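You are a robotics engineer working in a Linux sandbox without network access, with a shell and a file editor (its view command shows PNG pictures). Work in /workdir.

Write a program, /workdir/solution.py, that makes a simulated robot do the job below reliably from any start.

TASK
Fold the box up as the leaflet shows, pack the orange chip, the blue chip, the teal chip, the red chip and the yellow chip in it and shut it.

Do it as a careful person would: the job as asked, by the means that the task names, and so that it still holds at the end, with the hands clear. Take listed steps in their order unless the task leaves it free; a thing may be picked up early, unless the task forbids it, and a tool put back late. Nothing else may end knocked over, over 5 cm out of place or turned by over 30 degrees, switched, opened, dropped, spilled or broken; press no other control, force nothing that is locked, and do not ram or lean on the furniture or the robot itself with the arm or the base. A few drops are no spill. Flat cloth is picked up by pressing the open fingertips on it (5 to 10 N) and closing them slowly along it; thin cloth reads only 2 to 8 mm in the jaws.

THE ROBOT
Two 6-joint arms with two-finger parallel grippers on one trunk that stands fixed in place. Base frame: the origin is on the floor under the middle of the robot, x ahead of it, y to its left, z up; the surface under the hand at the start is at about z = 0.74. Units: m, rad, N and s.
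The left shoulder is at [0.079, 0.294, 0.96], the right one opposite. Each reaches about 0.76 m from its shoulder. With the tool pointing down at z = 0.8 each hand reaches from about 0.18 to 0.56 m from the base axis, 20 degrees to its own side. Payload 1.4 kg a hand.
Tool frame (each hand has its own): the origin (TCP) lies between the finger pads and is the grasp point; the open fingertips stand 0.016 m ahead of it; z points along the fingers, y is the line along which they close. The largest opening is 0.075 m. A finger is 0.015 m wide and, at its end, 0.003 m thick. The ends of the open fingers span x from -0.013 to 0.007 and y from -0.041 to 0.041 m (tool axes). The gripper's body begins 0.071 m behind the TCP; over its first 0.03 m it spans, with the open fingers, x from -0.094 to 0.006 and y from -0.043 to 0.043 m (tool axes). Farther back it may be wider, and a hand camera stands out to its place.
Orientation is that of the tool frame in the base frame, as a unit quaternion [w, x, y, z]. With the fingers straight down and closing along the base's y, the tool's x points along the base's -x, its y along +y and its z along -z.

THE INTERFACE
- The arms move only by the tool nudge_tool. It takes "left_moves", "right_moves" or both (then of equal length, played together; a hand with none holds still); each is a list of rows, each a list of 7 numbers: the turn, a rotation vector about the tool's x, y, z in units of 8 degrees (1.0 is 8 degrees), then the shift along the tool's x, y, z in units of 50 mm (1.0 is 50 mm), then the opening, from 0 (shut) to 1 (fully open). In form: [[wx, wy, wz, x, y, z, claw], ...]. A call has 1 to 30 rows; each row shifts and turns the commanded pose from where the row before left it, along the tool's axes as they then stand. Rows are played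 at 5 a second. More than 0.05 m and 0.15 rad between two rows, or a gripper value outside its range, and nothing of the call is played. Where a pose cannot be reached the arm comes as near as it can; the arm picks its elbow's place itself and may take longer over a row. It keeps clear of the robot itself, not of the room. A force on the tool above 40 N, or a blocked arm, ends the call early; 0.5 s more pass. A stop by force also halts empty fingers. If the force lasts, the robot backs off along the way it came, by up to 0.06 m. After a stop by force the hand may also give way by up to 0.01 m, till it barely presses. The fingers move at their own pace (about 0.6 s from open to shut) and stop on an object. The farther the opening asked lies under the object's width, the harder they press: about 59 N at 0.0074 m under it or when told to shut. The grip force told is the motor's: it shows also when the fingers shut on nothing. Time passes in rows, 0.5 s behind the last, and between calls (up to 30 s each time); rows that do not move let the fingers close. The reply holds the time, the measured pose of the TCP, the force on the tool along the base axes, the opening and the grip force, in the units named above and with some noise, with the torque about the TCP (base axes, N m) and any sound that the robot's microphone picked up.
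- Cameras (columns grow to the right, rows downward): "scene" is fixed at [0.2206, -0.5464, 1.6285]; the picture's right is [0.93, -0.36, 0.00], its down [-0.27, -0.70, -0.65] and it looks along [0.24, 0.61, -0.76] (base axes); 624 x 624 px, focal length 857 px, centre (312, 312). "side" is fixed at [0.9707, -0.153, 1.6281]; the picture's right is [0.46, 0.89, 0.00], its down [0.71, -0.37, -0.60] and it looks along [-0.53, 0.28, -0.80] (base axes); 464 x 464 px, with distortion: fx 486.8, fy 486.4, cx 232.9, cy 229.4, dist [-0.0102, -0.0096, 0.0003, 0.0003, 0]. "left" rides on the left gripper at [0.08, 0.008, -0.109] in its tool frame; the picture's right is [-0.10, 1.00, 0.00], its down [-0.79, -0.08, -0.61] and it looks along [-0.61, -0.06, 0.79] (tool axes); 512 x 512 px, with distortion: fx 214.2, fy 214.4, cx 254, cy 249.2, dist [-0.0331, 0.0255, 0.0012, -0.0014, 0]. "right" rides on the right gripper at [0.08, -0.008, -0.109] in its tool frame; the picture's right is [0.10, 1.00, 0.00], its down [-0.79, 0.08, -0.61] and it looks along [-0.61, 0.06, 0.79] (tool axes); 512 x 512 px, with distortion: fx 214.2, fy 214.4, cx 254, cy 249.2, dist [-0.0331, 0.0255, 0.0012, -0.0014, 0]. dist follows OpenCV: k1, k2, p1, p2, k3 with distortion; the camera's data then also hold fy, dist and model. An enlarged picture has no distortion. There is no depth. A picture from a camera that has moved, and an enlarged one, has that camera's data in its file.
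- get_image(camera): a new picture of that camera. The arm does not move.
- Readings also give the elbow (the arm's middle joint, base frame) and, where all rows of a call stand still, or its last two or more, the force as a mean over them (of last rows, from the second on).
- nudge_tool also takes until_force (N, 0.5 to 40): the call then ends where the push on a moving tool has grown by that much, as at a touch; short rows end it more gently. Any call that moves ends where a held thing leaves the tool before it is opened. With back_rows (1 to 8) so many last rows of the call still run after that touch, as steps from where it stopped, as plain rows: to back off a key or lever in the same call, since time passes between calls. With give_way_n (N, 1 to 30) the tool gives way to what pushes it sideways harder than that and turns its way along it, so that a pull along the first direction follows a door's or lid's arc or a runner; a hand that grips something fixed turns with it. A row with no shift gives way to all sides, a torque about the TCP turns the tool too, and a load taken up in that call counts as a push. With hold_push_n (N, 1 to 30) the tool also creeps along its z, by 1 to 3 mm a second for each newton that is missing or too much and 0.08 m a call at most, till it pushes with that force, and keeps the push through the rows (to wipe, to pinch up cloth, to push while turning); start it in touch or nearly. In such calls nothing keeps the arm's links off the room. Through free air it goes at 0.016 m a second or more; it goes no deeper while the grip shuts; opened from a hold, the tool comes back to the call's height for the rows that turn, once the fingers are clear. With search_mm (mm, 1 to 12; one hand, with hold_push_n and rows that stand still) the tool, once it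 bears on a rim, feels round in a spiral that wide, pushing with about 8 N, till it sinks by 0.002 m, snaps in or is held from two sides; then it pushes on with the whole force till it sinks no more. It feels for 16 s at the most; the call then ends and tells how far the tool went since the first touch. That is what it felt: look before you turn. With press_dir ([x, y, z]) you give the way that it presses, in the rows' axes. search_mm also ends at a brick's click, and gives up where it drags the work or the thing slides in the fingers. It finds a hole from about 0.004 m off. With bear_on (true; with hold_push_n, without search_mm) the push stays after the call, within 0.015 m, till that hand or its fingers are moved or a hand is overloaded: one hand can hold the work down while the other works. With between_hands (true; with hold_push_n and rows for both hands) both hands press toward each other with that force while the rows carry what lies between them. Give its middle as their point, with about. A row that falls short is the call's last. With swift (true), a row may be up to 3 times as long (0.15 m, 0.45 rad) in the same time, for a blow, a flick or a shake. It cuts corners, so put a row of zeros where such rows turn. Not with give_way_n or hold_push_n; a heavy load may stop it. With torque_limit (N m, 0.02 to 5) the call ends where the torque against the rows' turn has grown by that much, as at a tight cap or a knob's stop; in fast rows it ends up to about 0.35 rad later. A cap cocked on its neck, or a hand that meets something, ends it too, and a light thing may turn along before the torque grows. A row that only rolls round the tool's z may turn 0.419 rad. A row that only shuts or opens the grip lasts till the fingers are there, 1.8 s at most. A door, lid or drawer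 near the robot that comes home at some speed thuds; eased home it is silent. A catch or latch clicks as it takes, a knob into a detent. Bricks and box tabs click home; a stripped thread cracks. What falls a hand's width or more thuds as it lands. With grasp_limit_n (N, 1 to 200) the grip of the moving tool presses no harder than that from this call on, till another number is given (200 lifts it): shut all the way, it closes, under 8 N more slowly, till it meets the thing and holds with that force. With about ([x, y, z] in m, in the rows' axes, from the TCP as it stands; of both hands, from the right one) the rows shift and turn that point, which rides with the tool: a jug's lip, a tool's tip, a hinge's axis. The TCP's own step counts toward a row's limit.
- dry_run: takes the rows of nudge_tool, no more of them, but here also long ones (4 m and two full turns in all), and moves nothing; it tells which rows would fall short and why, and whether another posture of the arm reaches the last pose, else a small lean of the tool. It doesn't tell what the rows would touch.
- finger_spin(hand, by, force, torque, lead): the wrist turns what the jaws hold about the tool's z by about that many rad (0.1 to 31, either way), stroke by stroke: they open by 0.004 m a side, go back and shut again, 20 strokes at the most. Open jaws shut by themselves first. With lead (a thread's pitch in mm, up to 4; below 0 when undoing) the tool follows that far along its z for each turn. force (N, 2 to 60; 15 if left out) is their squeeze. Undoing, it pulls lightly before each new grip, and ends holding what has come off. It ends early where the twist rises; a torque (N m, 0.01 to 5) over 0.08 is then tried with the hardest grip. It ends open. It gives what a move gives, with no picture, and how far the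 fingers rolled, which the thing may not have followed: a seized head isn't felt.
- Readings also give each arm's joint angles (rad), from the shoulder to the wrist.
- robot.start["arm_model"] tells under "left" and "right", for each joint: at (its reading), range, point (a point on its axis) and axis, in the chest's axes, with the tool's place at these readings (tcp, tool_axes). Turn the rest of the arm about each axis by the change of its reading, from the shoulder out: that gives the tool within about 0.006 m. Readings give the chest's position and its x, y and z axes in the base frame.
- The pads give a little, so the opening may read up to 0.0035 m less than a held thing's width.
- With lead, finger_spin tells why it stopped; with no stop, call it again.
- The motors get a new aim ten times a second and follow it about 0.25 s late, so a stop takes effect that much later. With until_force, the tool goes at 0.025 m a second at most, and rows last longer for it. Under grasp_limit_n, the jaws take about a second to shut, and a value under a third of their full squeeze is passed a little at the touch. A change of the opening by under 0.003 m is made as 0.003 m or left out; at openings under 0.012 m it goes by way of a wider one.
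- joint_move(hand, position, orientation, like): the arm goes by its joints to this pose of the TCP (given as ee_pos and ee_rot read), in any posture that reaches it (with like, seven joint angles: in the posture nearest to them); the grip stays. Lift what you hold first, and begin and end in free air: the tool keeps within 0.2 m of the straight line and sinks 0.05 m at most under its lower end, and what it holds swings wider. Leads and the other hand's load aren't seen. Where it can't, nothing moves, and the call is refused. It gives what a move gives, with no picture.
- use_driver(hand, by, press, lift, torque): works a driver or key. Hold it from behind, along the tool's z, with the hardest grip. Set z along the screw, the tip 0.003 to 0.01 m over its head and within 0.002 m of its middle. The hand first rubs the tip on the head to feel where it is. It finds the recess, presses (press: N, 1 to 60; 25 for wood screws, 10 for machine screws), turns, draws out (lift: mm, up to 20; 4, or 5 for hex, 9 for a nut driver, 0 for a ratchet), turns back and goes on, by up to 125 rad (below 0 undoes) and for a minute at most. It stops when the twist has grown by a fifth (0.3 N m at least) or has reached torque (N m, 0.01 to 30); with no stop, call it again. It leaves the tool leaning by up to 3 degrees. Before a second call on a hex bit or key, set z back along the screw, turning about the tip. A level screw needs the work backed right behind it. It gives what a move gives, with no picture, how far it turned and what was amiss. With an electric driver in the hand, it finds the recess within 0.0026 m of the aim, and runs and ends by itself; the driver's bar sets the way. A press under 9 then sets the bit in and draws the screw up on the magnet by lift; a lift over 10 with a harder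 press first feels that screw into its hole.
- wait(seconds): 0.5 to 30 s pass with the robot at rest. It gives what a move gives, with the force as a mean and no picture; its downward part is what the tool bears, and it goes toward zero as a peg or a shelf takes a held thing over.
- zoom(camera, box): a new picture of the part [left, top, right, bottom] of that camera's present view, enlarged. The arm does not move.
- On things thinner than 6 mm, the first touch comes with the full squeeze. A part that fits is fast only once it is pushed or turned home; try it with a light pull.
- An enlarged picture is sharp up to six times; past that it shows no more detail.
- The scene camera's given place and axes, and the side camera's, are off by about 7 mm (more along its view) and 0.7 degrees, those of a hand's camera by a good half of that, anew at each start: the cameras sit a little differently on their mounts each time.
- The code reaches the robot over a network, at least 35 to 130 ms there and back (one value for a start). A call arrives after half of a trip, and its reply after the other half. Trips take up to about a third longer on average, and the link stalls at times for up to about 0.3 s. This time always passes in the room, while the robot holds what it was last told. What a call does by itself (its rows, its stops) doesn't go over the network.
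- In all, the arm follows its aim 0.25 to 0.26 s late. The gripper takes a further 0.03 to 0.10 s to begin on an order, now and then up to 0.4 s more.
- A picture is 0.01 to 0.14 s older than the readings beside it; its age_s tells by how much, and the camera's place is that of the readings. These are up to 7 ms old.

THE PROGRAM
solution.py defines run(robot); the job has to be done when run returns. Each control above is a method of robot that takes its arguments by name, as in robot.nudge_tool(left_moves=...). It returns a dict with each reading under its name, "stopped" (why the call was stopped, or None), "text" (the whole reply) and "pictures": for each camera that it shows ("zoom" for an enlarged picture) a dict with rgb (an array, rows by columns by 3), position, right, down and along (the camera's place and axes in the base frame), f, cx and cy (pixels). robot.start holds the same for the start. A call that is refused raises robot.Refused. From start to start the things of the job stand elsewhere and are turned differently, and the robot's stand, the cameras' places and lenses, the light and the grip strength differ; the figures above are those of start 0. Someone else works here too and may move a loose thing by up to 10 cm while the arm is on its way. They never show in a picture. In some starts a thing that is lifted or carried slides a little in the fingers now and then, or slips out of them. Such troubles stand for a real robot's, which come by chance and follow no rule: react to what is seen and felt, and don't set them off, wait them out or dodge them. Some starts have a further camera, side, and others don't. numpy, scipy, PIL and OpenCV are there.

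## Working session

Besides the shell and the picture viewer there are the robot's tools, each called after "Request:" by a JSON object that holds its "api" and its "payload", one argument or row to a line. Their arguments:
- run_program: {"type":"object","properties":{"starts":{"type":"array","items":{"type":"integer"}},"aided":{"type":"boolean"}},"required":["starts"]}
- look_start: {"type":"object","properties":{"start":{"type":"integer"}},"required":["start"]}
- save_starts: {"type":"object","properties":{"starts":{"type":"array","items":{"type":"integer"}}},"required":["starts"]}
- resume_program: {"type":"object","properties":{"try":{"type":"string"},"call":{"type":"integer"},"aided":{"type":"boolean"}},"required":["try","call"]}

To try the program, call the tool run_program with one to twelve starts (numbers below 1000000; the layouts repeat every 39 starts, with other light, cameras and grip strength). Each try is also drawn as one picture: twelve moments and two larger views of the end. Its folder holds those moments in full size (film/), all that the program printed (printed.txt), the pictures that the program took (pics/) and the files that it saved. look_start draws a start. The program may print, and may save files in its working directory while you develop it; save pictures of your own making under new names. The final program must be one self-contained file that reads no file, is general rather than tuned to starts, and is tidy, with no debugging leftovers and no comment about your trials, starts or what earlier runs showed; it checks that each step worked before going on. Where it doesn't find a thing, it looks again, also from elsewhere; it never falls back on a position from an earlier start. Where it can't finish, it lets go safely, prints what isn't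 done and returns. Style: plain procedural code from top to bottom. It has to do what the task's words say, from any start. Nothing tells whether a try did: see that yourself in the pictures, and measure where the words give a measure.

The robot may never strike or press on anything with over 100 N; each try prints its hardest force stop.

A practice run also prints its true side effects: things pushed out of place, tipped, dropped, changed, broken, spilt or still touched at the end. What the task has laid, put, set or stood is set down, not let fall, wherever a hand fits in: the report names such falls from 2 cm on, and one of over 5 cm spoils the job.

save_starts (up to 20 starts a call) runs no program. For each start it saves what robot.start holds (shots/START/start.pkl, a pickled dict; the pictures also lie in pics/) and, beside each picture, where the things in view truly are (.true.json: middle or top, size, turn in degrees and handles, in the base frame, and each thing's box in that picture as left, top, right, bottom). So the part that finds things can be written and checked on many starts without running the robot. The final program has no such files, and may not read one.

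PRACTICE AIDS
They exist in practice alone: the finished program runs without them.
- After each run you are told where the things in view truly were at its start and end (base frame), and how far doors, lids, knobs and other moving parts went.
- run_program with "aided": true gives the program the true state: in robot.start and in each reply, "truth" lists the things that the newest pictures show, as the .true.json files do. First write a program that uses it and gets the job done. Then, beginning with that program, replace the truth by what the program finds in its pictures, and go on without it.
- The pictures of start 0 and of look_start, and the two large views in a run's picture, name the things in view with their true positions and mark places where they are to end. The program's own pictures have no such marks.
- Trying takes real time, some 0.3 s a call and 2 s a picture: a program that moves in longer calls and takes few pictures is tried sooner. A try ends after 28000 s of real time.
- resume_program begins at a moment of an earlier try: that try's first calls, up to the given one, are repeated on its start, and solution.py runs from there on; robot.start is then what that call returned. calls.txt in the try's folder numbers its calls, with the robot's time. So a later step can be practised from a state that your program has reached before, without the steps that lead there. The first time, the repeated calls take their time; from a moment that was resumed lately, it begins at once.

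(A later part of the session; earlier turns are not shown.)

```bash
cd /workdir/dev; cat base.py kin.py mv.py
```

```text
import math
import numpy as np
import cv2
from scipy.spatial.transform import Rotation

TABLE = 0.74
CARD = 0.003
UP = np.array([0.0, 0.0, 1.0])


def unit(v):
    v = np.asarray(v, float)
    return v / np.linalg.norm(v)


def turn(vec):
    return cv2.Rodrigues(np.asarray(vec, float))[0]


def turn_of(R):
    return Rotation.from_matrix(R).as_rotvec()


def frame(R=np.eye(3), p=(0, 0, 0)):
    T = np.eye(4)
    T[:3, :3], T[:3, 3] = R, p
    return T


def inverse(T):
    return frame(T[:3, :3].T, -T[:3, :3].T @ T[:3, 3])


def apply(T, pts):
    return np.asarray(pts, float) @ T[:3, :3].T + T[:3, 3]


def hinge(point, axis, angle):
    R = turn(np.asarray(axis, float) * angle)
    return frame(R, point - R @ point)


def flat_pose(x, y, yaw, z=TABLE + CARD / 2):
    return frame(turn(UP * yaw), (x, y, z))


def read_pose(reply, hand):
    w, x, y, z = reply[hand + "_ee_rot"]
    return frame(Rotation.from_quat([x, y, z, w]).as_matrix(), reply[hand + "_ee_pos"])


def make_panels():
    """name: (parent, point on the crease, crease axis, outline); the flat blank in m, x right, y to the lid."""
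    def whole(half):
        return half + [(-x, y) for x, y in half[::-1]]
    panels = {
        "base": (None, (0, 0), (1, 0), whole([(96.5, -69), (96.5, 69)])),
        "front": ("base", (0, -69), (-1, 0), whole([(97.9, -114.2), (97.9, -76), (96.5, -69)])),
        "top": ("front", (0, -114.2), (-1, 0), whole([(93.3, -120.9), (93.6, -114.2)])),
        "inner": ("top", (0, -120.9), (-1, 0), whole([(35.2, -162.5), (37, -165.5), (68.8, -165.5), (70.6, -162.5),
                                                      (90.9, -162.5), (93.3, -120.9)])),
        "back": ("base", (0, 69), (1, 0), whole([(96.5, 69), (96.5, 114)])),
        "lid": ("back", (0, 114), (1, 0), whole([(92.5, 114), (92.5, 242.2)])),
        "flap": ("lid", (0, 242.2), (1, 0), whole([(87.3, 242.2), (75.8, 278.8)])),
    }
    for tag, s in (("R", 1), ("L", -1)):
        def own(pts):
            return [(s * x, y) for x, y in pts][::s]
        panels["side" + tag] = ("base", (s * 96.5, 0), (0, -s), own([(96.5, -65.8), (141.5, -65.8), (141.5, 65.8), (96.5, 65.8)]))
        panels["fear" + tag] = ("side" + tag, (0, -65.6), (-1, 0),
                                own([(99.8, -123.4), (129.4, -123.4), (139.4, -103.8), (139.4, -65.6), (99.8, -65.6)]))
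        panels["bear" + tag] = ("side" + tag, (0, 65.6), (1, 0),
                                own([(99.8, 65.6), (139.6, 65.6), (139.6, 98.1), (129.6, 117.9), (99.8, 117.9)]))
        panels["wing" + tag] = ("lid", (s * 92.3, 0), (0, -s),
                                own([(92.3, 120.2), (99, 121.7), (106.5, 127), (114.1, 135), (129.3, 162.1), (129.3, 221.1), (92.3, 235.5)]))
    return {n: (par, np.r_[pt, 0] / 1000, np.r_[ax, 0.0], np.array(poly) / 1000) for n, (par, pt, ax, poly) in panels.items()}


PANELS = make_panels()
CREASES = [n for n in PANELS if n != "base"]
SLOTS = [np.array([(s * 34.7, -64.2), (s * 71.6, -64.2), (s * 71.6, -59.8), (s * 34.7, -59.8)][::-s]) / 1000 for s in (1, -1)]


def panel_frames(pose, angles):
    """For each panel, the map from flat-blank coordinates to the base frame."""
    out = {}
    for name, (parent, point, axis, _) in PANELS.items():
        out[name] = pose if parent is None else out[parent] @ hinge(point, axis, angles.get(name, 0.0))
    return out


def camera_pose(pic):
    R = np.array([pic["right"], pic["down"], pic["along"]], float).T
    u, _, vt = np.linalg.svd(R)
    return frame(u @ vt, pic["position"])


def project(pic, pts):
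    """Pixel (column, row) of points given in the camera's own axes."""
    z = np.maximum(pts[..., 2], 1e-3)
    x, y = pts[..., 0] / z, pts[..., 1] / z
    if "dist" in pic:
        k1, k2, p1, p2, k3 = pic["dist"]
        x, y = np.clip(x, -2, 2), np.clip(y, -2, 2)
        r2 = x * x + y * y
        g = 1 + r2 * (k1 + r2 * (k2 + r2 * k3))
        x, y = x * g + 2 * p1 * x * y + p2 * (r2 + 2 * x * x), y * g + p1 * (r2 + 2 * y * y) + 2 * p2 * x * y
    return np.stack([pic["cx"] - 0.5 + pic["f"] * x, pic["cy"] - 0.5 + pic.get("fy", pic["f"]) * y], -1)


def arm_pose(model, q):
    """Tool pose in the chest's axes for seven joint readings, and each joint's present point and axis."""
    T, joints = np.eye(4), []
    for at, point, axis, angle in zip(model["at"], model["point"], model["axis"], q):
        point, axis = np.array(point), np.array(axis)
        if axis.any():
            axis = unit(axis)
            joints.append((apply(T, point), T[:3, :3] @ axis))
            T = T @ hinge(point, axis, angle - at)
    u, _, vt = np.linalg.svd(np.array(model["tool_axes"]).T)
    return T @ frame(u @ vt, model["tcp"]), joints


def tool_axes(heading, pitch=0.0, lean=0.0):
    """Fingers down with the camera looking toward heading; pitch swings the tips that way, lean to its left."""
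    down = np.array([[-1.0, 0, 0], [0, 1, 0], [0, 0, -1]])
    return turn(UP * heading) @ turn([lean, 0, 0]) @ turn([0, -pitch, 0]) @ down
D = math.radians
SHOULDER = {"left": np.array([0.06, 0.3, 0.96]), "right": np.array([0.06, -0.3, 0.96])}
LOW = np.array([-2.55, -1.5, 0.12, -1.52, 0.06, -2.04])
HIGH = np.array([2.55, 2.03, 3.03, 1.52, 3.08, 2.04])
# The arm at joint angles HOME, from its shoulder: a point on each axis, the axis, and the tool.
HOME = np.array([0, 0, 1, 1, 1, 0]) * math.pi / 2
JOINTS = np.array([[[0, 0, 0], [0, 0, -1]], [[0.02, 0, 0], [0, 1, 0]], [[0.02, 0, 0.264], [0, 1, 0]],
                   [[0.265, 0, 0.324], [0, 1, 0]], [[0.265, 0, 0.25], [1, 0, 0]], [[0.265, 0, 0.25], [0, 0, 1]]])
TOOL = frame(np.diag([-1.0, 1, -1]), (0.221, 0, 0.0837))


def fk(hand, q):
    """Tool pose for six joint angles, and each joint's present point and axis."""
    T, joints = frame(p=SHOULDER[hand]), []
    for (point, axis), angle in zip(JOINTS, q - HOME):
        joints.append((apply(T, point), T[:3, :3] @ axis))
        T = T @ hinge(point, axis, angle)
    return T @ TOOL, joints


def ik(hand, T):
    """Joint angles for a tool pose, elbow up; None where it is too far."""
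    w = apply(T, (-0.044, 0, -0.1663)) - SHOULDER[hand]
    az = math.atan2(w[1], w[0])
    R = turn(UP * -az) @ T[:3, :3]
    pitch, lean = math.atan2(R[0, 2], -R[2, 2]), math.asin(np.clip(R[1, 2], -1, 1))
    x, z = math.hypot(w[0], w[1]) - 0.02 - 0.074 * math.sin(pitch), w[2] + 0.074 * math.cos(pitch)
    upper, fore, kink = 0.264, math.hypot(0.245, 0.06), math.atan2(0.06, 0.245)
    c = (x * x + z * z - upper ** 2 - fore ** 2) / (2 * upper * fore)
    if abs(c) >= 1:
        return None
    bend = math.acos(c)
    q2 = math.atan2(x, z) - math.atan2(fore * math.sin(bend), upper + fore * math.cos(bend))
    rest = turn([-lean, 0, 0]) @ turn([0, pitch, 0]) @ R
    return np.array([-az, q2, bend + kink, math.pi - pitch - q2 - bend - kink, math.pi / 2 + lean, math.atan2(-rest[0, 1], rest[1, 1])])
import pickle, os, re
S = {}
IDX = [0, 1, 3, 4, 5, 6]
CHEST = frame(p=(0, 0, 0.96))
SAG = np.radians([0, 0.04, 0.1, 0.6, 0.4, 0])
def log(*a):
    with open("log.txt", "a") as f: print(*a, file=f)

def setup(robot):
    n = os.getcwd().split("start")[-1]
    cal = pickle.load(open(f"/workdir/dev/cal{n}.pkl", "rb"))
    st = robot.start
    S.update(robot=robot, last=st, model=cal["model"], off=cal["off"], shift=cal["shift"], mount=cal["mount"], fixed=cal["fixed"], aim={h: read_pose(st, h) for h in ("left", "right")},
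             claw={h: float(np.clip(st[h+"_finger_gap"]/0.075 if st[h+"_grip_force"]<5 else 0,0,1)) for h in ("left", "right")}, log=[])
    S["trim"] = {h: np.zeros(6) for h in S["aim"]}; S["bias"] = {h: np.zeros(6) for h in S["aim"]}
    if st["time"] > 0:
        for h in S["aim"]: sync(h)
    if "own" not in cal: S["off"]["right"] = S["off"]["right"] * [-1, 1, 1, 1, -1, -1]

def sag(T, J):
    masses = [(1.47, (J[1][0] + J[2][0]) / 2, 2), (0.98, (J[2][0] + J[3][0]) / 2, 3), (0.87, J[4][0], 4), (0.7, apply(T, [-.04, 0, -.1]), 6)]
    m = np.array([sum(w * (p - p0) for w, p, k in masses if j < k) for j, (p0, a) in enumerate(J)]); a = np.array([a for p, a in J])
    return SAG * -9.81 * (a[:, 0] * m[:, 1] - a[:, 1] * m[:, 0])

def true_pose(hand, r=None):
    q = ik(hand, read_pose(r or S["last"], hand))
    bent = SAG / SOFT * (q - ik(hand, S["aim"][hand]) + S["bias"][hand])
    return S["shift"][hand] @ fk(hand, q + S["off"][hand] + sag(*fk(hand, q)) + bent)[0]

SOFT = np.array([.0038, .0035, .005, .06, .057, .1])
def to_aim(hand, T, load=None):
    q = ik(hand, inverse(S["shift"][hand]) @ T)
    if q is None: raise RuntimeError(f"too far {hand} {T[:3, 3].round(3)}")
    A, J = fk(hand, q)
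    give = 0 if load is None else (SOFT + SAG) * [np.cross(apply(A, load[1]) - p, load[0]) @ a for p, a in J]
    q = q - S["off"][hand] - sag(A, J) - give + S["trim"][hand]
    if (q < LOW).any() or (q > HIGH).any(): raise RuntimeError(f"out of reach {hand} {T[:3, 3].round(3)} {q.round(2)}")
    return fk(hand, q)[0]

def rows_to(hand, a, b, c0, c1, step, swing):
    qa, qb = ik(hand, a), ik(hand, b)
    n = max(1, math.ceil(np.linalg.norm(b[:3, 3] - a[:3, 3]) / step), math.ceil(np.linalg.norm(turn_of(a[:3, :3].T @ b[:3, :3])) / swing))
    if n > 3 and qa is not None: n = max(n, math.ceil(abs(qb - qa).max() / swing))
    while True:
        Ts = [frame(fk(hand, qa + (qb - qa) * t)[0][:3, :3], a[:3, 3] + (b[:3, 3] - a[:3, 3]) * t) for t in np.arange(1, n + 1) / n]
        if all(np.linalg.norm(turn_of(p[:3, :3].T @ q[:3, :3])) < .148 for p, q in zip([a] + Ts, Ts)): break
        n += 1
    return [(T, c0 + (c1 - c0) * (k + 1) / n) for k, T in enumerate(Ts)]

class Blocked(Exception):
    """A move ended early."""

def move(hand, poses, gap=None, load=None, step=0.03, swing=0.12, **kw):
    if isinstance(poses, np.ndarray): poses = [poses]
    claws = [g / .075 for g in gap] if isinstance(gap, (list, tuple, np.ndarray)) else [S["claw"][hand] if gap is None else gap / .075] * len(poses)
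    path, a, c = [], S["aim"][hand], claws[0]
    for b, c1, ld in zip(poses, claws, load if isinstance(load, list) else [load] * len(poses)):
        b = to_aim(hand, b, ld)
        path += rows_to(hand, a, b, c, c1, step, swing); a, c = b, c1
    S.setdefault("goal", {})[hand] = poses[-1]
    while path:
        rows, a = [], S["aim"][hand]
        for b, c in path[:30]:
            d = inverse(a) @ b
            rows.append([*map(float, turn_of(d[:3, :3]) / math.radians(8)), *map(float, d[:3, 3] / 0.05), float(np.clip(c,0,1))]); a = b
        r = S["last"] = S["robot"].nudge_tool(**{hand + "_moves": rows}, **kw)
        S["aim"][hand], S["claw"][hand] = a, float(np.clip(c,0,1))
        note = " ".join(l for l in r["text"].split("\n") if l and not re.match(r"(stops so|time|left_|right_|chest|truth|\w+ joints allow)", l))
        if note: log("   >", note[:120])
        if r["stopped"] and "held thing" in r["stopped"]:
            S["aim"][hand] = a = read_pose(r, hand); path = path[int(re.search(r"row (\d+)", r["stopped"])[1]) - 1:]
            path = rows_to(hand, a, path[0][0], path[0][1], path[0][1], step, swing) + path[1:]; continue
        if r["stopped"] or "out of reach" in r["text"]:
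            S["aim"][hand] = read_pose(r, hand); S["claw"][hand] = min(r[hand + "_finger_gap"] / .075, 1); S["stops"] = S.get("stops", 0) + 1
            if S["stops"] > 6: raise RuntimeError("too many stops")
            raise Blocked(r["stopped"])
        path = path[30:]
    return r

def settle(hand, T, gap=None):
    """Go to T in free air and trim away what the joints' friction leaves of the error."""
    S["trim"][hand] = S["bias"][hand]; r = move(hand, [T] * 2, gap)
    S["trim"][hand] = e = np.clip(ik(hand, S["aim"][hand]) - ik(hand, read_pose(r, hand)), -.03, .03)
    S["bias"][hand] = .7 * S["bias"][hand] + .3 * e

def correct(hand, gain=.7):
    e = ik(hand, inverse(S["shift"][hand]) @ S["goal"][hand]) - ik(hand, inverse(S["shift"][hand]) @ true_pose(hand))
    cap = np.array([.02, .02, .025, .12, .12, .05]); S["trim"][hand] = np.clip(S["trim"][hand] + gain * e, -cap, cap)

def sync(hand):
    r = S["last"]; q = r[hand + "_ee_rot"]
    S["robot"].joint_move(hand=hand, position=r[hand + "_ee_pos"], orientation=q, like=r[hand + "_joint angles"])

def snap(cam, tag=""):
    r = S["robot"].get_image(camera=cam)
    S["log"].append(dict(tag=tag, cam=cam, pic=r["pictures"][cam], state={k: v for k, v in S["last"].items() if k != "pictures"}, truth=r.get("truth")))
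    return r["pictures"][cam]

def zoom_on(cam, P, half):
    p = S["fixed"][cam]
    c = apply(inverse(camera_pose(p)), P); u, v = project(p, c); h = max(p["f"] * half / c[2], 20); n = p["rgb"].shape[0]
    u, v = np.clip([u, v], h, n - h)
    return S["robot"].zoom(camera=cam, box=[int(u - h), int(v - h), int(u + h), int(v + h)])

def zoom_hand(hand, box=(130, 110, 380, 360)):
    return S["robot"].zoom(camera=hand, box=list(box))

def dump():
    pickle.dump(dict(log=S["log"], start=S["robot"].start), open("log.pkl", "wb"))

def true_box(r):
    b = [t for t in r["truth"] if t["name"] == "box"][0]
    return flat_pose(*b["centre"][:2], math.radians(b["yaw"]))

def tell(tag, hand="left", r=None):
    T = true_pose(hand); r0 = S["last"]; r = r or r0
    parts = " ".join(f'{t["name"][4:].replace("left ","L").replace("right ","R").replace(" ","")}={t["now"]:.0f}' for t in sorted(r.get("truth", []), key=lambda t: t["name"]) if "now" in t and abs(t["now"]) > .5 and not any(k in t["name"] for k in S.get("mute", ())))
    b = [f'box {t["centre"]} {t["yaw"]:.0f} tilt {t["tilt"]}' for t in r.get("truth", []) if t["name"] == "box"]
    G = S.get("goal", {}).get(hand, T)
    log(tag, f'{r0["time"]}s', "err", np.round((T[:3, 3] - G[:3, 3]) * 1000, 1), np.degrees(turn_of(T[:3,:3]@G[:3,:3].T)).round(0), "F", np.round(r0.get(hand + "_mean force", r0[hand + "_contact_force"]),0), "gap", round(r0[hand + "_finger_gap"]*1000,1), r0[hand+"_grip_force"], r0["stopped"] or "", parts, *b, *[l for l in r0["text"].split("\n") if "sound" in l or "hear" in l])
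```

```bash
cd /workdir/dev; cat g.py
```

```text
TIP = 0.016
def lifted(T, dz): return frame(T[:3, :3], T[:3, 3] + [0, 0, dz])
def back(T, d): return T @ frame(p=(0, 0, -d))
def wrap(a): return (a + math.pi) % (2 * math.pi) - math.pi
def yaw_of(B): return math.atan2(B[1, 0], B[0, 0])
ANG = {}
def angle(name):
    for t in S["last"]["truth"]:
        if "now" in t: ANG[t["name"][4:]] = t["now"]
    return ANG.get(name, 0.0)
def box():
    for t in S["last"]["truth"]:
        if t["name"] == "box": S["box"] = flat_pose(*t["centre"][:2], math.radians(t["yaw"])); S["tilt"] = t["tilt"]
    return S["box"]
def peek(P, half=.05, name=None):
    for cam in ("side", "scene", "left"):
        S["last"] = dict(S["last"], truth=(zoom_on(cam, P, half) if cam != "left" else S["robot"].get_image(camera=cam))["truth"])
        if name is None or any(t["name"][4:] == name for t in S["last"]["truth"]): return
    log("unseen", name, [t["name"] for t in S["last"]["truth"]])
def show(hand="left", box=(130, 90, 380, 340)):
    p = zoom_hand(hand, box); keep(p["pictures"]["zoom"]["rgb"]); S["last"] = dict(S["last"], truth=p["truth"])
def keep(rgb):
    S["shown"] = S.get("shown", 0) + 1; cv2.imwrite(f"s{S['shown']:02d}.png", rgb[..., ::-1])
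def err(h="left"):
    T, G = true_pose(h), S["goal"][h]; d = inverse(G) @ T
    return f"e{apply(d, (0, 0, TIP)).round(4) * 1000 - (0, 0, 16)}{np.degrees(turn_of(d[:3, :3])).round(0)}".replace(". ", " ").replace("  ", " ")
def crease(B, x, y, out): return B @ frame(turn(UP * D(out)), (x, y, 0))
def radial(p, h="left"): return math.atan2(p[1] - (.3 if h == "left" else -.3), p[0] - .06)
def best_side(C, h="left"): return 1 if math.sin(radial(C[:3, 3], h) - yaw_of(C)) > 0 else -1
def astride(C, side, d, psi, g, dz=0):
    """Inner fingertip d inside the crease on the card, hand rolled inward by psi."""
    R = turn([0, -psi, 0]) @ tool_axes(side * math.pi / 2)
    return C @ frame(R, np.array([-d + g / 2 * math.cos(psi), 0, CARD / 2 + dz + g / 2 * math.sin(psi)]) - R[:, 2] * TIP)
def st(name, h="left"):
    r = S["last"]; box()
    return f'{angle(name):.0f}/g{r[h + "_finger_gap"]*1000:.0f}/G{r[h + "_grip_force"]:.0f}/N{r[h + "_contact_force"][2]:.0f}' + (f'/tilt{S["tilt"]}' if S["tilt"] else "")
def slide(goal, at=(0, .03, 0), h="left", N=12):
    B = box(); p0, p1 = apply(B, at), apply(goal, at)
    hd = (radial(p0) + radial(p1)) / 2; way = unit(p1 - p0)
    def pose(t, dz=0): return frame(tool_axes(hd), p0 + (p1 - p0) * t + UP * (CARD / 2 + TIP + dz))
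    move(h, pose(0, .04), .07); settle(h, pose(0, .008)); tip = (.004, 0, TIP)
    move(h, [pose(0, -.001)] * 2); move(h, [pose(0)] * 2 + [pose(t) for t in np.linspace(0, 1, 6)] + [pose(1)] * 2, load=[(N * UP, tip)] * 2 + [(N * UP - .4 * N * way, tip)] * 8, step=.012, swing=.06)
    move(h, [pose(1), pose(1, .05)]); B = box(); log("box", B[:2, 3], math.degrees(yaw_of(B)))
def place_box(x, y, at=(0, .03, 0)):
    for k in range(3):
        B = box(); dp = np.array([x, y]) - B[:2, 3]
        if np.linalg.norm(dp) < .025: return
        slide(flat_pose(*(B[:2, 3] + 1.15 * dp), yaw_of(B)), at)
def inner_tip(s, g, N, share=1): return (N * UP, (.004, s * g * (share - .5), TIP))
def hover(h, T, g=None, height=.085):
    """Rise to the travelling height and go over T."""
    now = true_pose(h); z = TABLE + TIP + height
    move(h, [lifted(now, max(0, z - now[2, 3]))]); move(h, lifted(T, max(0, z - T[2, 3])), g)
def shifted(T, v): return frame(T[:3, :3], T[:3, 3] + v)
def land(h, T, g, clear, load, wide=np.zeros(3)):
    W = shifted(T, wide); hover(h, W, g)
    if wide.any(): move(h, lifted(W, .012), step=.02)
    settle(h, lifted(T, .007))
    move(h, [lifted(T, -.001)] * 2 + [T] * 3, load=[None] * 2 + [(load[0] * k, load[1]) for k in (.5, 1, 1)])
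def retreat(h):
    move(h, true_pose(h), min(S["last"][h + "_finger_gap"] + .012, .075), grasp_limit_n=200); hover(h, true_pose(h))
def leave(h, C, s, d, psi, N):
    gs = np.linspace(S["last"][h + "_finger_gap"], .075, 5)[1:]
    move(h, [astride(C, s, d, psi, g) for g in gs] + [astride(C, s, d, psi / 2, .075, .008), astride(C, s, d, 0, .075, .03), astride(C, s, d, 0, .075, .085)], [*gs, .075, .075, .075],
         [inner_tip(s, g, N * k) for g, k in zip(gs, (.8, .6, .4, .2))] + [None] * 3, grasp_limit_n=200)
def roll(name, C, L, th, goal, h="left", N=14, G=7.9, hold=15, dmax=.03, thick=.0025, top=35, more=.5):
    s = best_side(C); out = []; th = D(th); span = max(L * math.cos(th), 0) + .0015 * math.sin(th); height = L * math.sin(th); low = height < .008
    d = min(.066 - span, .018 if height < .002 else dmax); g = min(d + span + (.007 if low else .014), .075); psi0 = -CARD / g
    G = G if height < .015 else 6; share = .55 if low else .8; both = inner_tip(s, g, N, share)
    def firm(psi): return N * (1 + more * math.sin(psi))
    land(h, astride(C, s, d, psi0, g), g, 0, both, C[:3, 0] * .01 * (height > .002)); out.append(st(name))
    gs = np.linspace(g, d + span - (.005 if low else .003), 4)[1:]
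    move(h, [astride(C, s, d - max(d + span - x, 0) * low, psi0, x) for x in gs], gs, both, **({} if low else dict(grasp_limit_n=G))); out.append(st(name))
    d = np.clip(S["last"][h + "_finger_gap"] - span, d - .006, d); depth = height - (span + d) * math.sin(psi0)
    def gap(psi): return d * math.cos(psi) + math.sqrt(max(L * L - (depth + d * math.sin(psi)) ** 2, (.6 * L) ** 2))
    psi = D(24 if height < .002 else top if height < .018 else top + 5)
    free = depth + d * math.sin(psi) > .7 * L
    if low: move(h, [astride(C, s, d, psi0, gap(psi0))] * 3, gap(psi0) - .006, both, grasp_limit_n=G); out.append("set " + st(name))
    part = np.r_[psi0, np.linspace(psi0 + D(2), psi, int((psi - psi0) / (.07 if low else .1)) + 1)]
    move(h, [astride(C, s, d, p, gap(p)) for p in part], [gap(p) - .006 for p in part], [both] + [inner_tip(s, gap(p), firm(p)) for p in part[1:]], grasp_limit_n=G, swing=.145); out.append(f"rolled {gap(psi) * 1000:.0f} " + st(name))
    free = free and S["last"][h + "_grip_force"] < 3.5 and S["last"][h + "_finger_gap"] > gap(psi) - .01; N = firm(psi)
    if free:
        a = D(goal) - psi; g = S["last"][h + "_finger_gap"]
        end = min(g, (d * math.sin(D(goal)) + thick) / math.sin(a) if a > math.pi / 2 else d * math.cos(psi) + L * math.cos(a))
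        gs = np.r_[np.linspace(g, end, max(int((g - end) / .0032), 1) + 1)[1:], end]
        move(h, [astride(C, s, d, psi, x) for x in gs], gs, [inner_tip(s, x, N) for x in gs], grasp_limit_n=10); out.append(f"d{d*1000:.0f} end{end*1000:.0f}:" + st(name))
        S["last"] = S["robot"].wait(seconds=hold); out.append("held " + st(name))
    leave(h, C, s, d, psi, N); log("roll", name, *out, "rest", angle(name), box()[:2, 3].round(3))
    return free
def curl(name, place, L, want, goal, bend=None, **kw):
    for k in range(9):
        C = crease(box(), *place); peek(apply(C, (.015, 0, .005)), .025, name); th = bend() if bend else angle(name)
        if th >= want: return
        try:
            if th < 55: roll(name, C, L, th, min(goal, 135), hold=3 if want > 80 else 15, **kw)
            elif roll(name, C, L, th, goal, dmax=L + .006, top=17, **kw): goal += 6
        except Blocked: retreat("left")
def feasible(h, T):
    q = ik(h, T)
    return -9 if q is None else min((q - LOW).min(), (HIGH - q).min())
def carry(x, y, yaw, h="left", sides=(1, -1)):
    B, goal = box(), flat_pose(x, y, D(yaw)); options = []
    for s in sides:
        name = "right side" if s > 0 else "left side"; peek(apply(B, (s * .1, 0, .02))); th = angle(name)
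        if th < 60: continue
        for k in (1, -1):
            G = frame(turn([0, s * (math.pi / 2 - D(th)), 0]), (s * .0965, 0, 0)) @ frame(tool_axes(k * math.pi / 2), (0, 0, .034))
            options.append((min(feasible(h, P @ G) - 3 * abs(np.linalg.norm(((P @ G)[:3, 3] - SHOULDER[h])[:2]) - .35) for P in (B, goal)), G))
    G = max(options, key=lambda o: o[0])[1]
    hover(h, B @ G, .04); settle(h, lifted(B @ G, .04)); move(h, B @ G); move(h, [B @ G] * 3, 0, grasp_limit_n=20)
    dy = wrap(D(yaw) - yaw_of(B)); n = max(2, int(abs(dy) / .2))
    path = [lifted(flat_pose(*(B[:2, 3] + (goal[:2, 3] - B[:2, 3]) * t), yaw_of(B) + dy * t) @ G, .004) for t in np.linspace(0, 1, n + 1)]
    move(h, path + [goal @ G] * 2, step=.015, swing=.08); g = S["last"][h + "_finger_gap"]
    move(h, [goal @ G] * 2, .04, grasp_limit_n=200); hover(h, goal @ G); B = box(); log("carried", g, B[:2, 3], round(math.degrees(yaw_of(B))))
def sweep(s, t, anchor, path, hold, h="left", N=11):
    name = ("right" if s > 0 else "left") + (" back" if t > 0 else " front") + " ear"; side = name.split()[0] + " side"
    B = box(); H = np.array([s * .0965, t * .0656, 0]); out = []
    def at(a, r): return apply(B, H + r * np.array([-s * math.sin(D(a)), t * math.cos(D(a)), 0]))
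    A = at(anchor, .066 if t < 0 else .060)
    def pose(a, r, psi=D(5), dz=0):
        v = at(a, r) - A; g = np.linalg.norm(v) / math.cos(psi)
        return astride(frame(turn(UP * math.atan2(v[1], v[0])), A), s * t, 0, psi, g, dz) @ frame(p=(-.007, 0, 0)), g
    peek(at(0, 0), .03)
    T, g = pose(*path[0], D(1.5)); land(h, T, g, .055, inner_tip(s * t, g, N), T[:3, 1] * np.sign(T[:3, 1] @ (T[:3, 3] - A)) * .012 * (path[0][0] < 0)); out.append(st(name) + err())
    pts = [(1 - u) * np.array(p) + u * np.array(q) for p, q in zip(path, path[1:]) for u in np.arange(0, 1, .2)] + [path[-1]] * 2
    Ts, gs = zip(*[pose(*p) for p in pts])
    move(h, Ts, gs, [inner_tip(s * t, g, N) for g in gs]); out.append(st(name) + f" side {angle(side):.0f}" + err())
    S["last"] = S["robot"].wait(seconds=hold); out.append(st(name))
    Ts, gs = zip(*[pose(*p) for p in pts[:-1][::-2]])
    move(h, Ts, gs, [inner_tip(s * t, g, N * .7) for g in gs]); out.append(f"back {angle(name):.0f} {angle(side):.0f}"); hover(h, Ts[-1]); peek(at(0, 0), .05)
    log("sweep", name, *out, "rest", angle(name), angle(side), box()[:2, 3].round(3))
def ear(s, t):
    sweep(s, t, 56, [(-33, .032), (15, .025), (80, .022)], 2)
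    sweep(s, t, 98, [(min(angle(("right" if s > 0 else "left") + (" back" if t > 0 else " front") + " ear") - 35, 20), .03), (90, .024), (140, .03)], 12)
def square_up(k, h="left", N=12):
    name = "right side" if k > 0 else "left side"; C = crease(box(), k * .0965, 0, 90 - 90 * k); peek(C[:3, 3]); s = best_side(C); d = .035; psi = D(4); g = .07
    land(h, astride(C, s, d, psi, g), g, 0, inner_tip(s, g, N)); gs = np.r_[np.linspace(g, d, 8)[1:], d, d]
    move(h, [astride(C, s, d, psi, x) for x in gs], gs, [inner_tip(s, x, N) for x in gs], grasp_limit_n=6); o = st(name); leave(h, C, s, d, psi, N); log("square", o, angle(name))


def way(a): return np.array([math.cos(D(a)), math.sin(D(a))])
def press(h, P, heading, pitch, lean, N):
    R = tool_axes(heading, pitch, lean); T = frame(R, P - R @ (.005, 0, TIP))
    land(h, T, 0, 0, (N * UP, (.005, 0, TIP)))
def wrap_wall(h="right"):
    B = box(); C = crease(B, 0, -.069, -90); peek(C[:3, 3]); s = best_side(C, h); top = angle("wall top")
    press("left", apply(B, (-.01, .025, CARD / 2)), yaw_of(B), D(10), D(-33), 15); tell("anchor")
    def pose(x, z, psi, g, *_):
        R = turn([0, -D(psi), 0]) @ tool_axes(s * math.pi / 2, D(30))
        return C @ frame(R, np.array([x - g / 2 * math.cos(D(psi)), 0, z - g / 2 * math.sin(D(psi))]) - R @ (.005, 0, TIP))
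    def go(keys, n, tag, fb=0):
        for key in keys:
            p, q = np.array(S["key"]), np.array((*key, 0, 0)[:6]); S["key"] = q
            for j in range(max(fb, 1)):
                pts = [p + (q - p) * (j + u) / max(fb, 1) for u in np.arange(0, n + 1) / n]
                move(h, [pose(*p) for p in pts[1:] + pts[-1:]], [p[3] for p in pts], [(C[:3, :3] @ (p[4], 0, p[5]), (.005, -s * p[3] / 2, TIP)) for p in pts[1:] + pts[-1:]])
                T = inverse(C) @ true_pose(h); g = S["last"][h + "_finger_gap"]
                if tag: log(tag, (pts[-1][:2] * 1000).round(), "O", (apply(T, (.005, -s * g / 2, TIP))[::2] * 1000).round(), "I", (apply(T, (.005, s * g / 2, TIP))[::2] * 1000).round(), "F", (C[:3, :3].T @ spring(h))[::2].round(), *[round(angle(n)) for n in ("front wall", "wall top", "inner wall", "left front ear", "right front ear", "left side")], S["last"][h + "_grip_force"])
                if fb: correct(h, .6)
        if tag: show(h, (110, 90, 400, 380))
    def pair(O, I): v = np.array(O) - I; return (*O, math.degrees(math.atan2(v[1], v[0])), np.linalg.norm(v))
    k = S["key"] = (.068, .008, -25, .075, 0, 0)
    hover(h, pose(*k), .075, .12); settle(h, pose(*k))
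    go([(.055, .002, -25, .075), (.0465, .002, -25, .075, 7, 0)], 3, "")
    go([(*(.0465 * way(a + 3)), -25, .075, *(7 * way(a) - 4 * way(a + 90))) for a in (25, 50)], 4, "")
    S["last"] = S["robot"].wait(seconds=3)
    go([(.06, .012, -25, .075), (.054, .005, -35, .066), (.038, .005, -38, .066)], 4, "")
    go([(*(.029 * way(a - 3)), psi, .066, *(-5 * way(a + 90))) for a, psi in ((30, -48), (60, -54))], 2, "", 2)
    go([(.007, .029, -57, .066, 4, -1)], 2, "up", 2)
    go([(.007, .029, -57, .048, 3, -1)], 2, "close", 3)
    go([(*pair((.008, .029), (-.026, .046)), 1, 5)], 2, "press", 4)
    go([(*pair((.006, .023), (-.024, .031)), 1, 4)], 2, "210", 3)
    go([(*pair((.004, .016), (-.018, .018)), 0, 2)], 2, "240", 3)
    go([(.0015, .012, 0, .012)], 2, "270", 2)
    T = pose(.0015, .012, 0, .0097)
    move(h, [T] * 3, 0, grasp_limit_n=30); tell("squeeze", h)
    move(h, [T] * 2, .05, grasp_limit_n=200); hover(h, T); show(h); tell("free", h)
    move("left", true_pose("left")); hover("left", true_pose("left"))
def spring(h):
    q = ik(h, read_pose(S["last"], h)); T, J = fk(h, q); tau = (q - ik(h, S["aim"][h]) + S["bias"][h]) / SOFT
    p = apply(T, (0, 0, TIP)); M = np.array([np.r_[np.cross(a, p - o), a] for o, a in J])
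    w = np.array([1, 1, 1, 5, 5, 5.])
    return np.linalg.lstsq(np.r_[M * w[:, None], np.c_[np.zeros((3, 3)), np.eye(3) * 3]], np.r_[tau * w, 0, 0, 0], rcond=None)[0][:3]
def look_at(h, P, half, heading, pitch=0, dist=.16, lean=0):
    R = tool_axes(heading, pitch, lean); M = S["mount"][h]; Rc = R @ M[:3, :3]
    T = frame(Rc, P - Rc[:, 2] * dist) @ inverse(M); hover(h, T, .075, .1); move(h, [T] * 2); see_at(h, P, half)
def see_at(h, P, half):
    pic = S["fixed"].get(h) or S["fixed"].setdefault(h, S["robot"].get_image(camera=h)["pictures"][h])
    c = apply(inverse(true_pose(h) @ S["mount"][h]), P); u, v = project(pic, c); w = max(214 * half / c[2], 25); u, v = np.clip([u, v], w, 511 - w)
    show(h, [int(u - w), int(v - w), int(u + w), int(v + w)])
def tilt_up(h="left", k=1, to=80):
    B = box(); G = max((frame(tool_axes(0, D(p)), (0, -.066, .028)) for p in range(0, 45, 5)), key=lambda G: min(feasible(h, B @ hinge(np.array([0, .069, 0]), (-1, 0, 0), D(a)) @ G) for a in (0, 40, to)))
    hover(h, B @ G, .035, .09); settle(h, lifted(B @ G, .04)); move(h, B @ G); move(h, [B @ G] * 3, 0, grasp_limit_n=200)
    def at(a): return B @ hinge(np.array([0, .069, 0]), (-1, 0, 0), D(a)) @ G
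    for a in (30, 60, to):
        move(h, [at(x) for x in np.linspace(a - 25, a, 5)]); peek(apply(B, (0, .09, .02)), .05, "back wall"); log("tilt", a, st("back wall"), angle("lid"), err(h))
    keep(zoom_on("side", B[:3, 3], .25)["pictures"]["zoom"]["rgb"])
    S["last"] = S["robot"].wait(seconds=15)
    move(h, [at(x) for x in np.linspace(to, 0, 14)] + [at(0)]); move(h, [at(0)] * 2, .035); hover(h, at(0), None, .09)
    peek(apply(B, (0, .09, .02)), .05, "back wall"); log("rest", st("back wall"), angle("lid"), box()[:2, 3])
def all_angles(B):
    for P in ((0, .07, .03), (0, -.03, .07)):
        for cam in ("side", "scene"): S["last"] = dict(S["last"], truth=zoom_on(cam, apply(B, P), .05)["truth"]); angle("")
    return " ".join(f"{k.replace('lid ', '')}={v:.1f}" for k, v in sorted(ANG.items()) if "lid" in k or "back wall" in k)
def shut(h="left"):
    B = box(); all_angles(B); a0 = angle("back wall"); o = "right"; yaw = yaw_of(B)
    def pic(): keep(zoom_on("side", B[:3, 3], .17)["pictures"]["zoom"]["rgb"])
    A = B @ frame(tool_axes(math.pi / 2, D(50)), (.0965, -.04, .036))
    now = true_pose(h); move(h, frame(tool_axes(0, .3), (*now[:2, 3], .93))); move(h, frame(tool_axes(yaw, .3), (*apply(B, (0, .22, 0))[:2], .93)), 0)
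    hover(o, A, .03, .1); settle(o, lifted(A, .035)); move(o, A); move(o, [A] * 3, 0, grasp_limit_n=25)
    def tip(a, b, s=.1):
        F = panel_frames(B, {"back": D(a), "lid": D(b)})["lid"]
        P = apply(F, (0, .114 + s, -.0015)) if a + b >= 90 else apply(F, (0, .2422, -.0015)) - (.128 - s) * UP
        R = tool_axes(yaw, D(10), -D(30)); return frame(R, P - R @ (.004, -.002, TIP))
    T = shifted(tip(a0, 0), B[:3, 1] * .015); now = true_pose(h)
    move(h, T)
    for pts in ([(a, 0) for a in np.linspace(a0, 90, 8)], [(90, b, .1 - b * .001) for b in (8, 16, 24, 32, 40)]):
        move(h, [tip(*p) for p in pts]); log(pts[-1], all_angles(B), err(h), box()[:2, 3]); pic()
    def horn(y, z): R = tool_axes(math.pi / 2, D(38)); return B @ frame(R, np.array([0, y, z]) - R @ (-.003, 0, TIP))
    move(o, [A] * 2, .03, grasp_limit_n=200); move(o, [back(A, .03), shifted(lifted(back(A, .04), .015), -B[:3, 1] * .03)]); move(o, horn(-.095, .056), .05); settle(o, horn(-.085, .054))
    move(h, [tip(90, b, .06) for b in (48, 56, 62, 66, 66)]); log("high", all_angles(B), err(h), box()[:2, 3]); show(o, (100, 60, 410, 370))
    move(o, [horn(y, .053) for y in (-.075, -.065, -.056, -.056)], load=[None] + [(-4 * B[:3, 1], (0, 0, TIP))] * 3); log("pushed", all_angles(B), err(h), err(o), box()[:2, 3]); show(o, (100, 60, 410, 370))
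    for b in (72, 78):
        move(h, [tip(90, x, .06) for x in (b - 3, b, b)], load=(5 * UP, (0, 0, TIP))); log(b, all_angles(B), err(h), err(o), box()[:2, 3]); show(o, (100, 60, 410, 370))
    move(o, [horn(-.07, .056), horn(-.1, .06)]); log("away", all_angles(B), err(h), box()[:2, 3]); show(o, (100, 60, 410, 370))
    move(h, [tip(90, x, .06) for x in (82, 86, 90, 90)], load=(10 * UP, (0, 0, TIP))); log("down", all_angles(B), err(h), box()[:2, 3]); S["last"] = S["robot"].wait(seconds=20)
    T = tip(90, 90, .06); move(h, [lifted(T, z) for z in (0, .005, .01, .02, .03, .05, .08, .12)]); log("free", all_angles(B)); S["last"] = S["robot"].wait(seconds=30); log("later", all_angles(B))
    show(o, (100, 60, 410, 370)); pic()
def pack(h="right", pitch=30):
    S["last"] = dict(S["last"], truth=S["robot"].get_image(camera="scene")["truth"])
    chips = [t for t in S["last"]["truth"] if t["name"].endswith("chip")]
    def at(P, hd, dz): R = tool_axes(hd, D(pitch)); return frame(R, P + dz * UP - R @ (.003, 0, TIP))
    for k, (t, spot) in enumerate(zip(chips, [(-.044, .033), (.044, .033), (0, .033), (-.034, -.024), (.034, -.024)])):
        B = box(); hd = yaw_of(B) + math.pi / 2
        if k == 2:
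            T = at(apply(B, (0, .033, CARD / 2)), hd, .006); hover(h, T, .02); settle(h, lifted(T, .025)); move(h, [T] * 2); move(h, [T] * 6, list(np.linspace(.02, .057, 6))); hover(h, T, .05)
        P = np.array([*t["centre"][:2], .749]); a = next(a for a in sorted((D(t["yaw"] + 90 * j) for j in range(4)), key=lambda a: -math.cos(a - radial(P, h) - .2)) if clear(h, [at(P, a, .085), at(P, a, .003)]))
        T = at(P, a, .006); hover(h, T, .07); settle(h, lifted(T, .025)); move(h, [T] * 2); move(h, [T] * 4, 0, grasp_limit_n=20); g = S["last"][h + "_finger_gap"]
        T = at(apply(B, (*spot, CARD / 2)), hd, .0065); hover(h, T); settle(h, lifted(T, .05)); settle(h, lifted(T, .02)); move(h, [T] * 3); e = err(h); move(h, [T] * 3, .055, grasp_limit_n=200); hover(h, T)
        show(h, (60, 20, 450, 410)); B = box()
        log(t["name"], g, e, B[:2, 3], [((apply(inverse(B), c["centre"]) * 1000).round(), round(math.degrees(wrap(4 * (D(c["yaw"]) - yaw_of(B))) / 4))) for c in S["last"]["truth"] if c["name"].endswith("chip") and c["centre"][1] > .05])
def clear(h, poses):
    rows, a = [], S["aim"][h]
    try: aims = [to_aim(h, T) for T in poses]
    except RuntimeError: return False
    for T in aims:
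        for b, _ in rows_to(h, a, T, 0, 0, .05, .14)[::-3][::-1]:
            d = inverse(a) @ b; rows.append([*map(float, turn_of(d[:3, :3]) / D(8)), *map(float, d[:3, 3] / .05), 1]); a = b
    text = S["robot"].dry_run(**{h + "_moves": rows})["text"]; log("dry", text[:200].replace("\n", " | "))
    return "short" not in text
```

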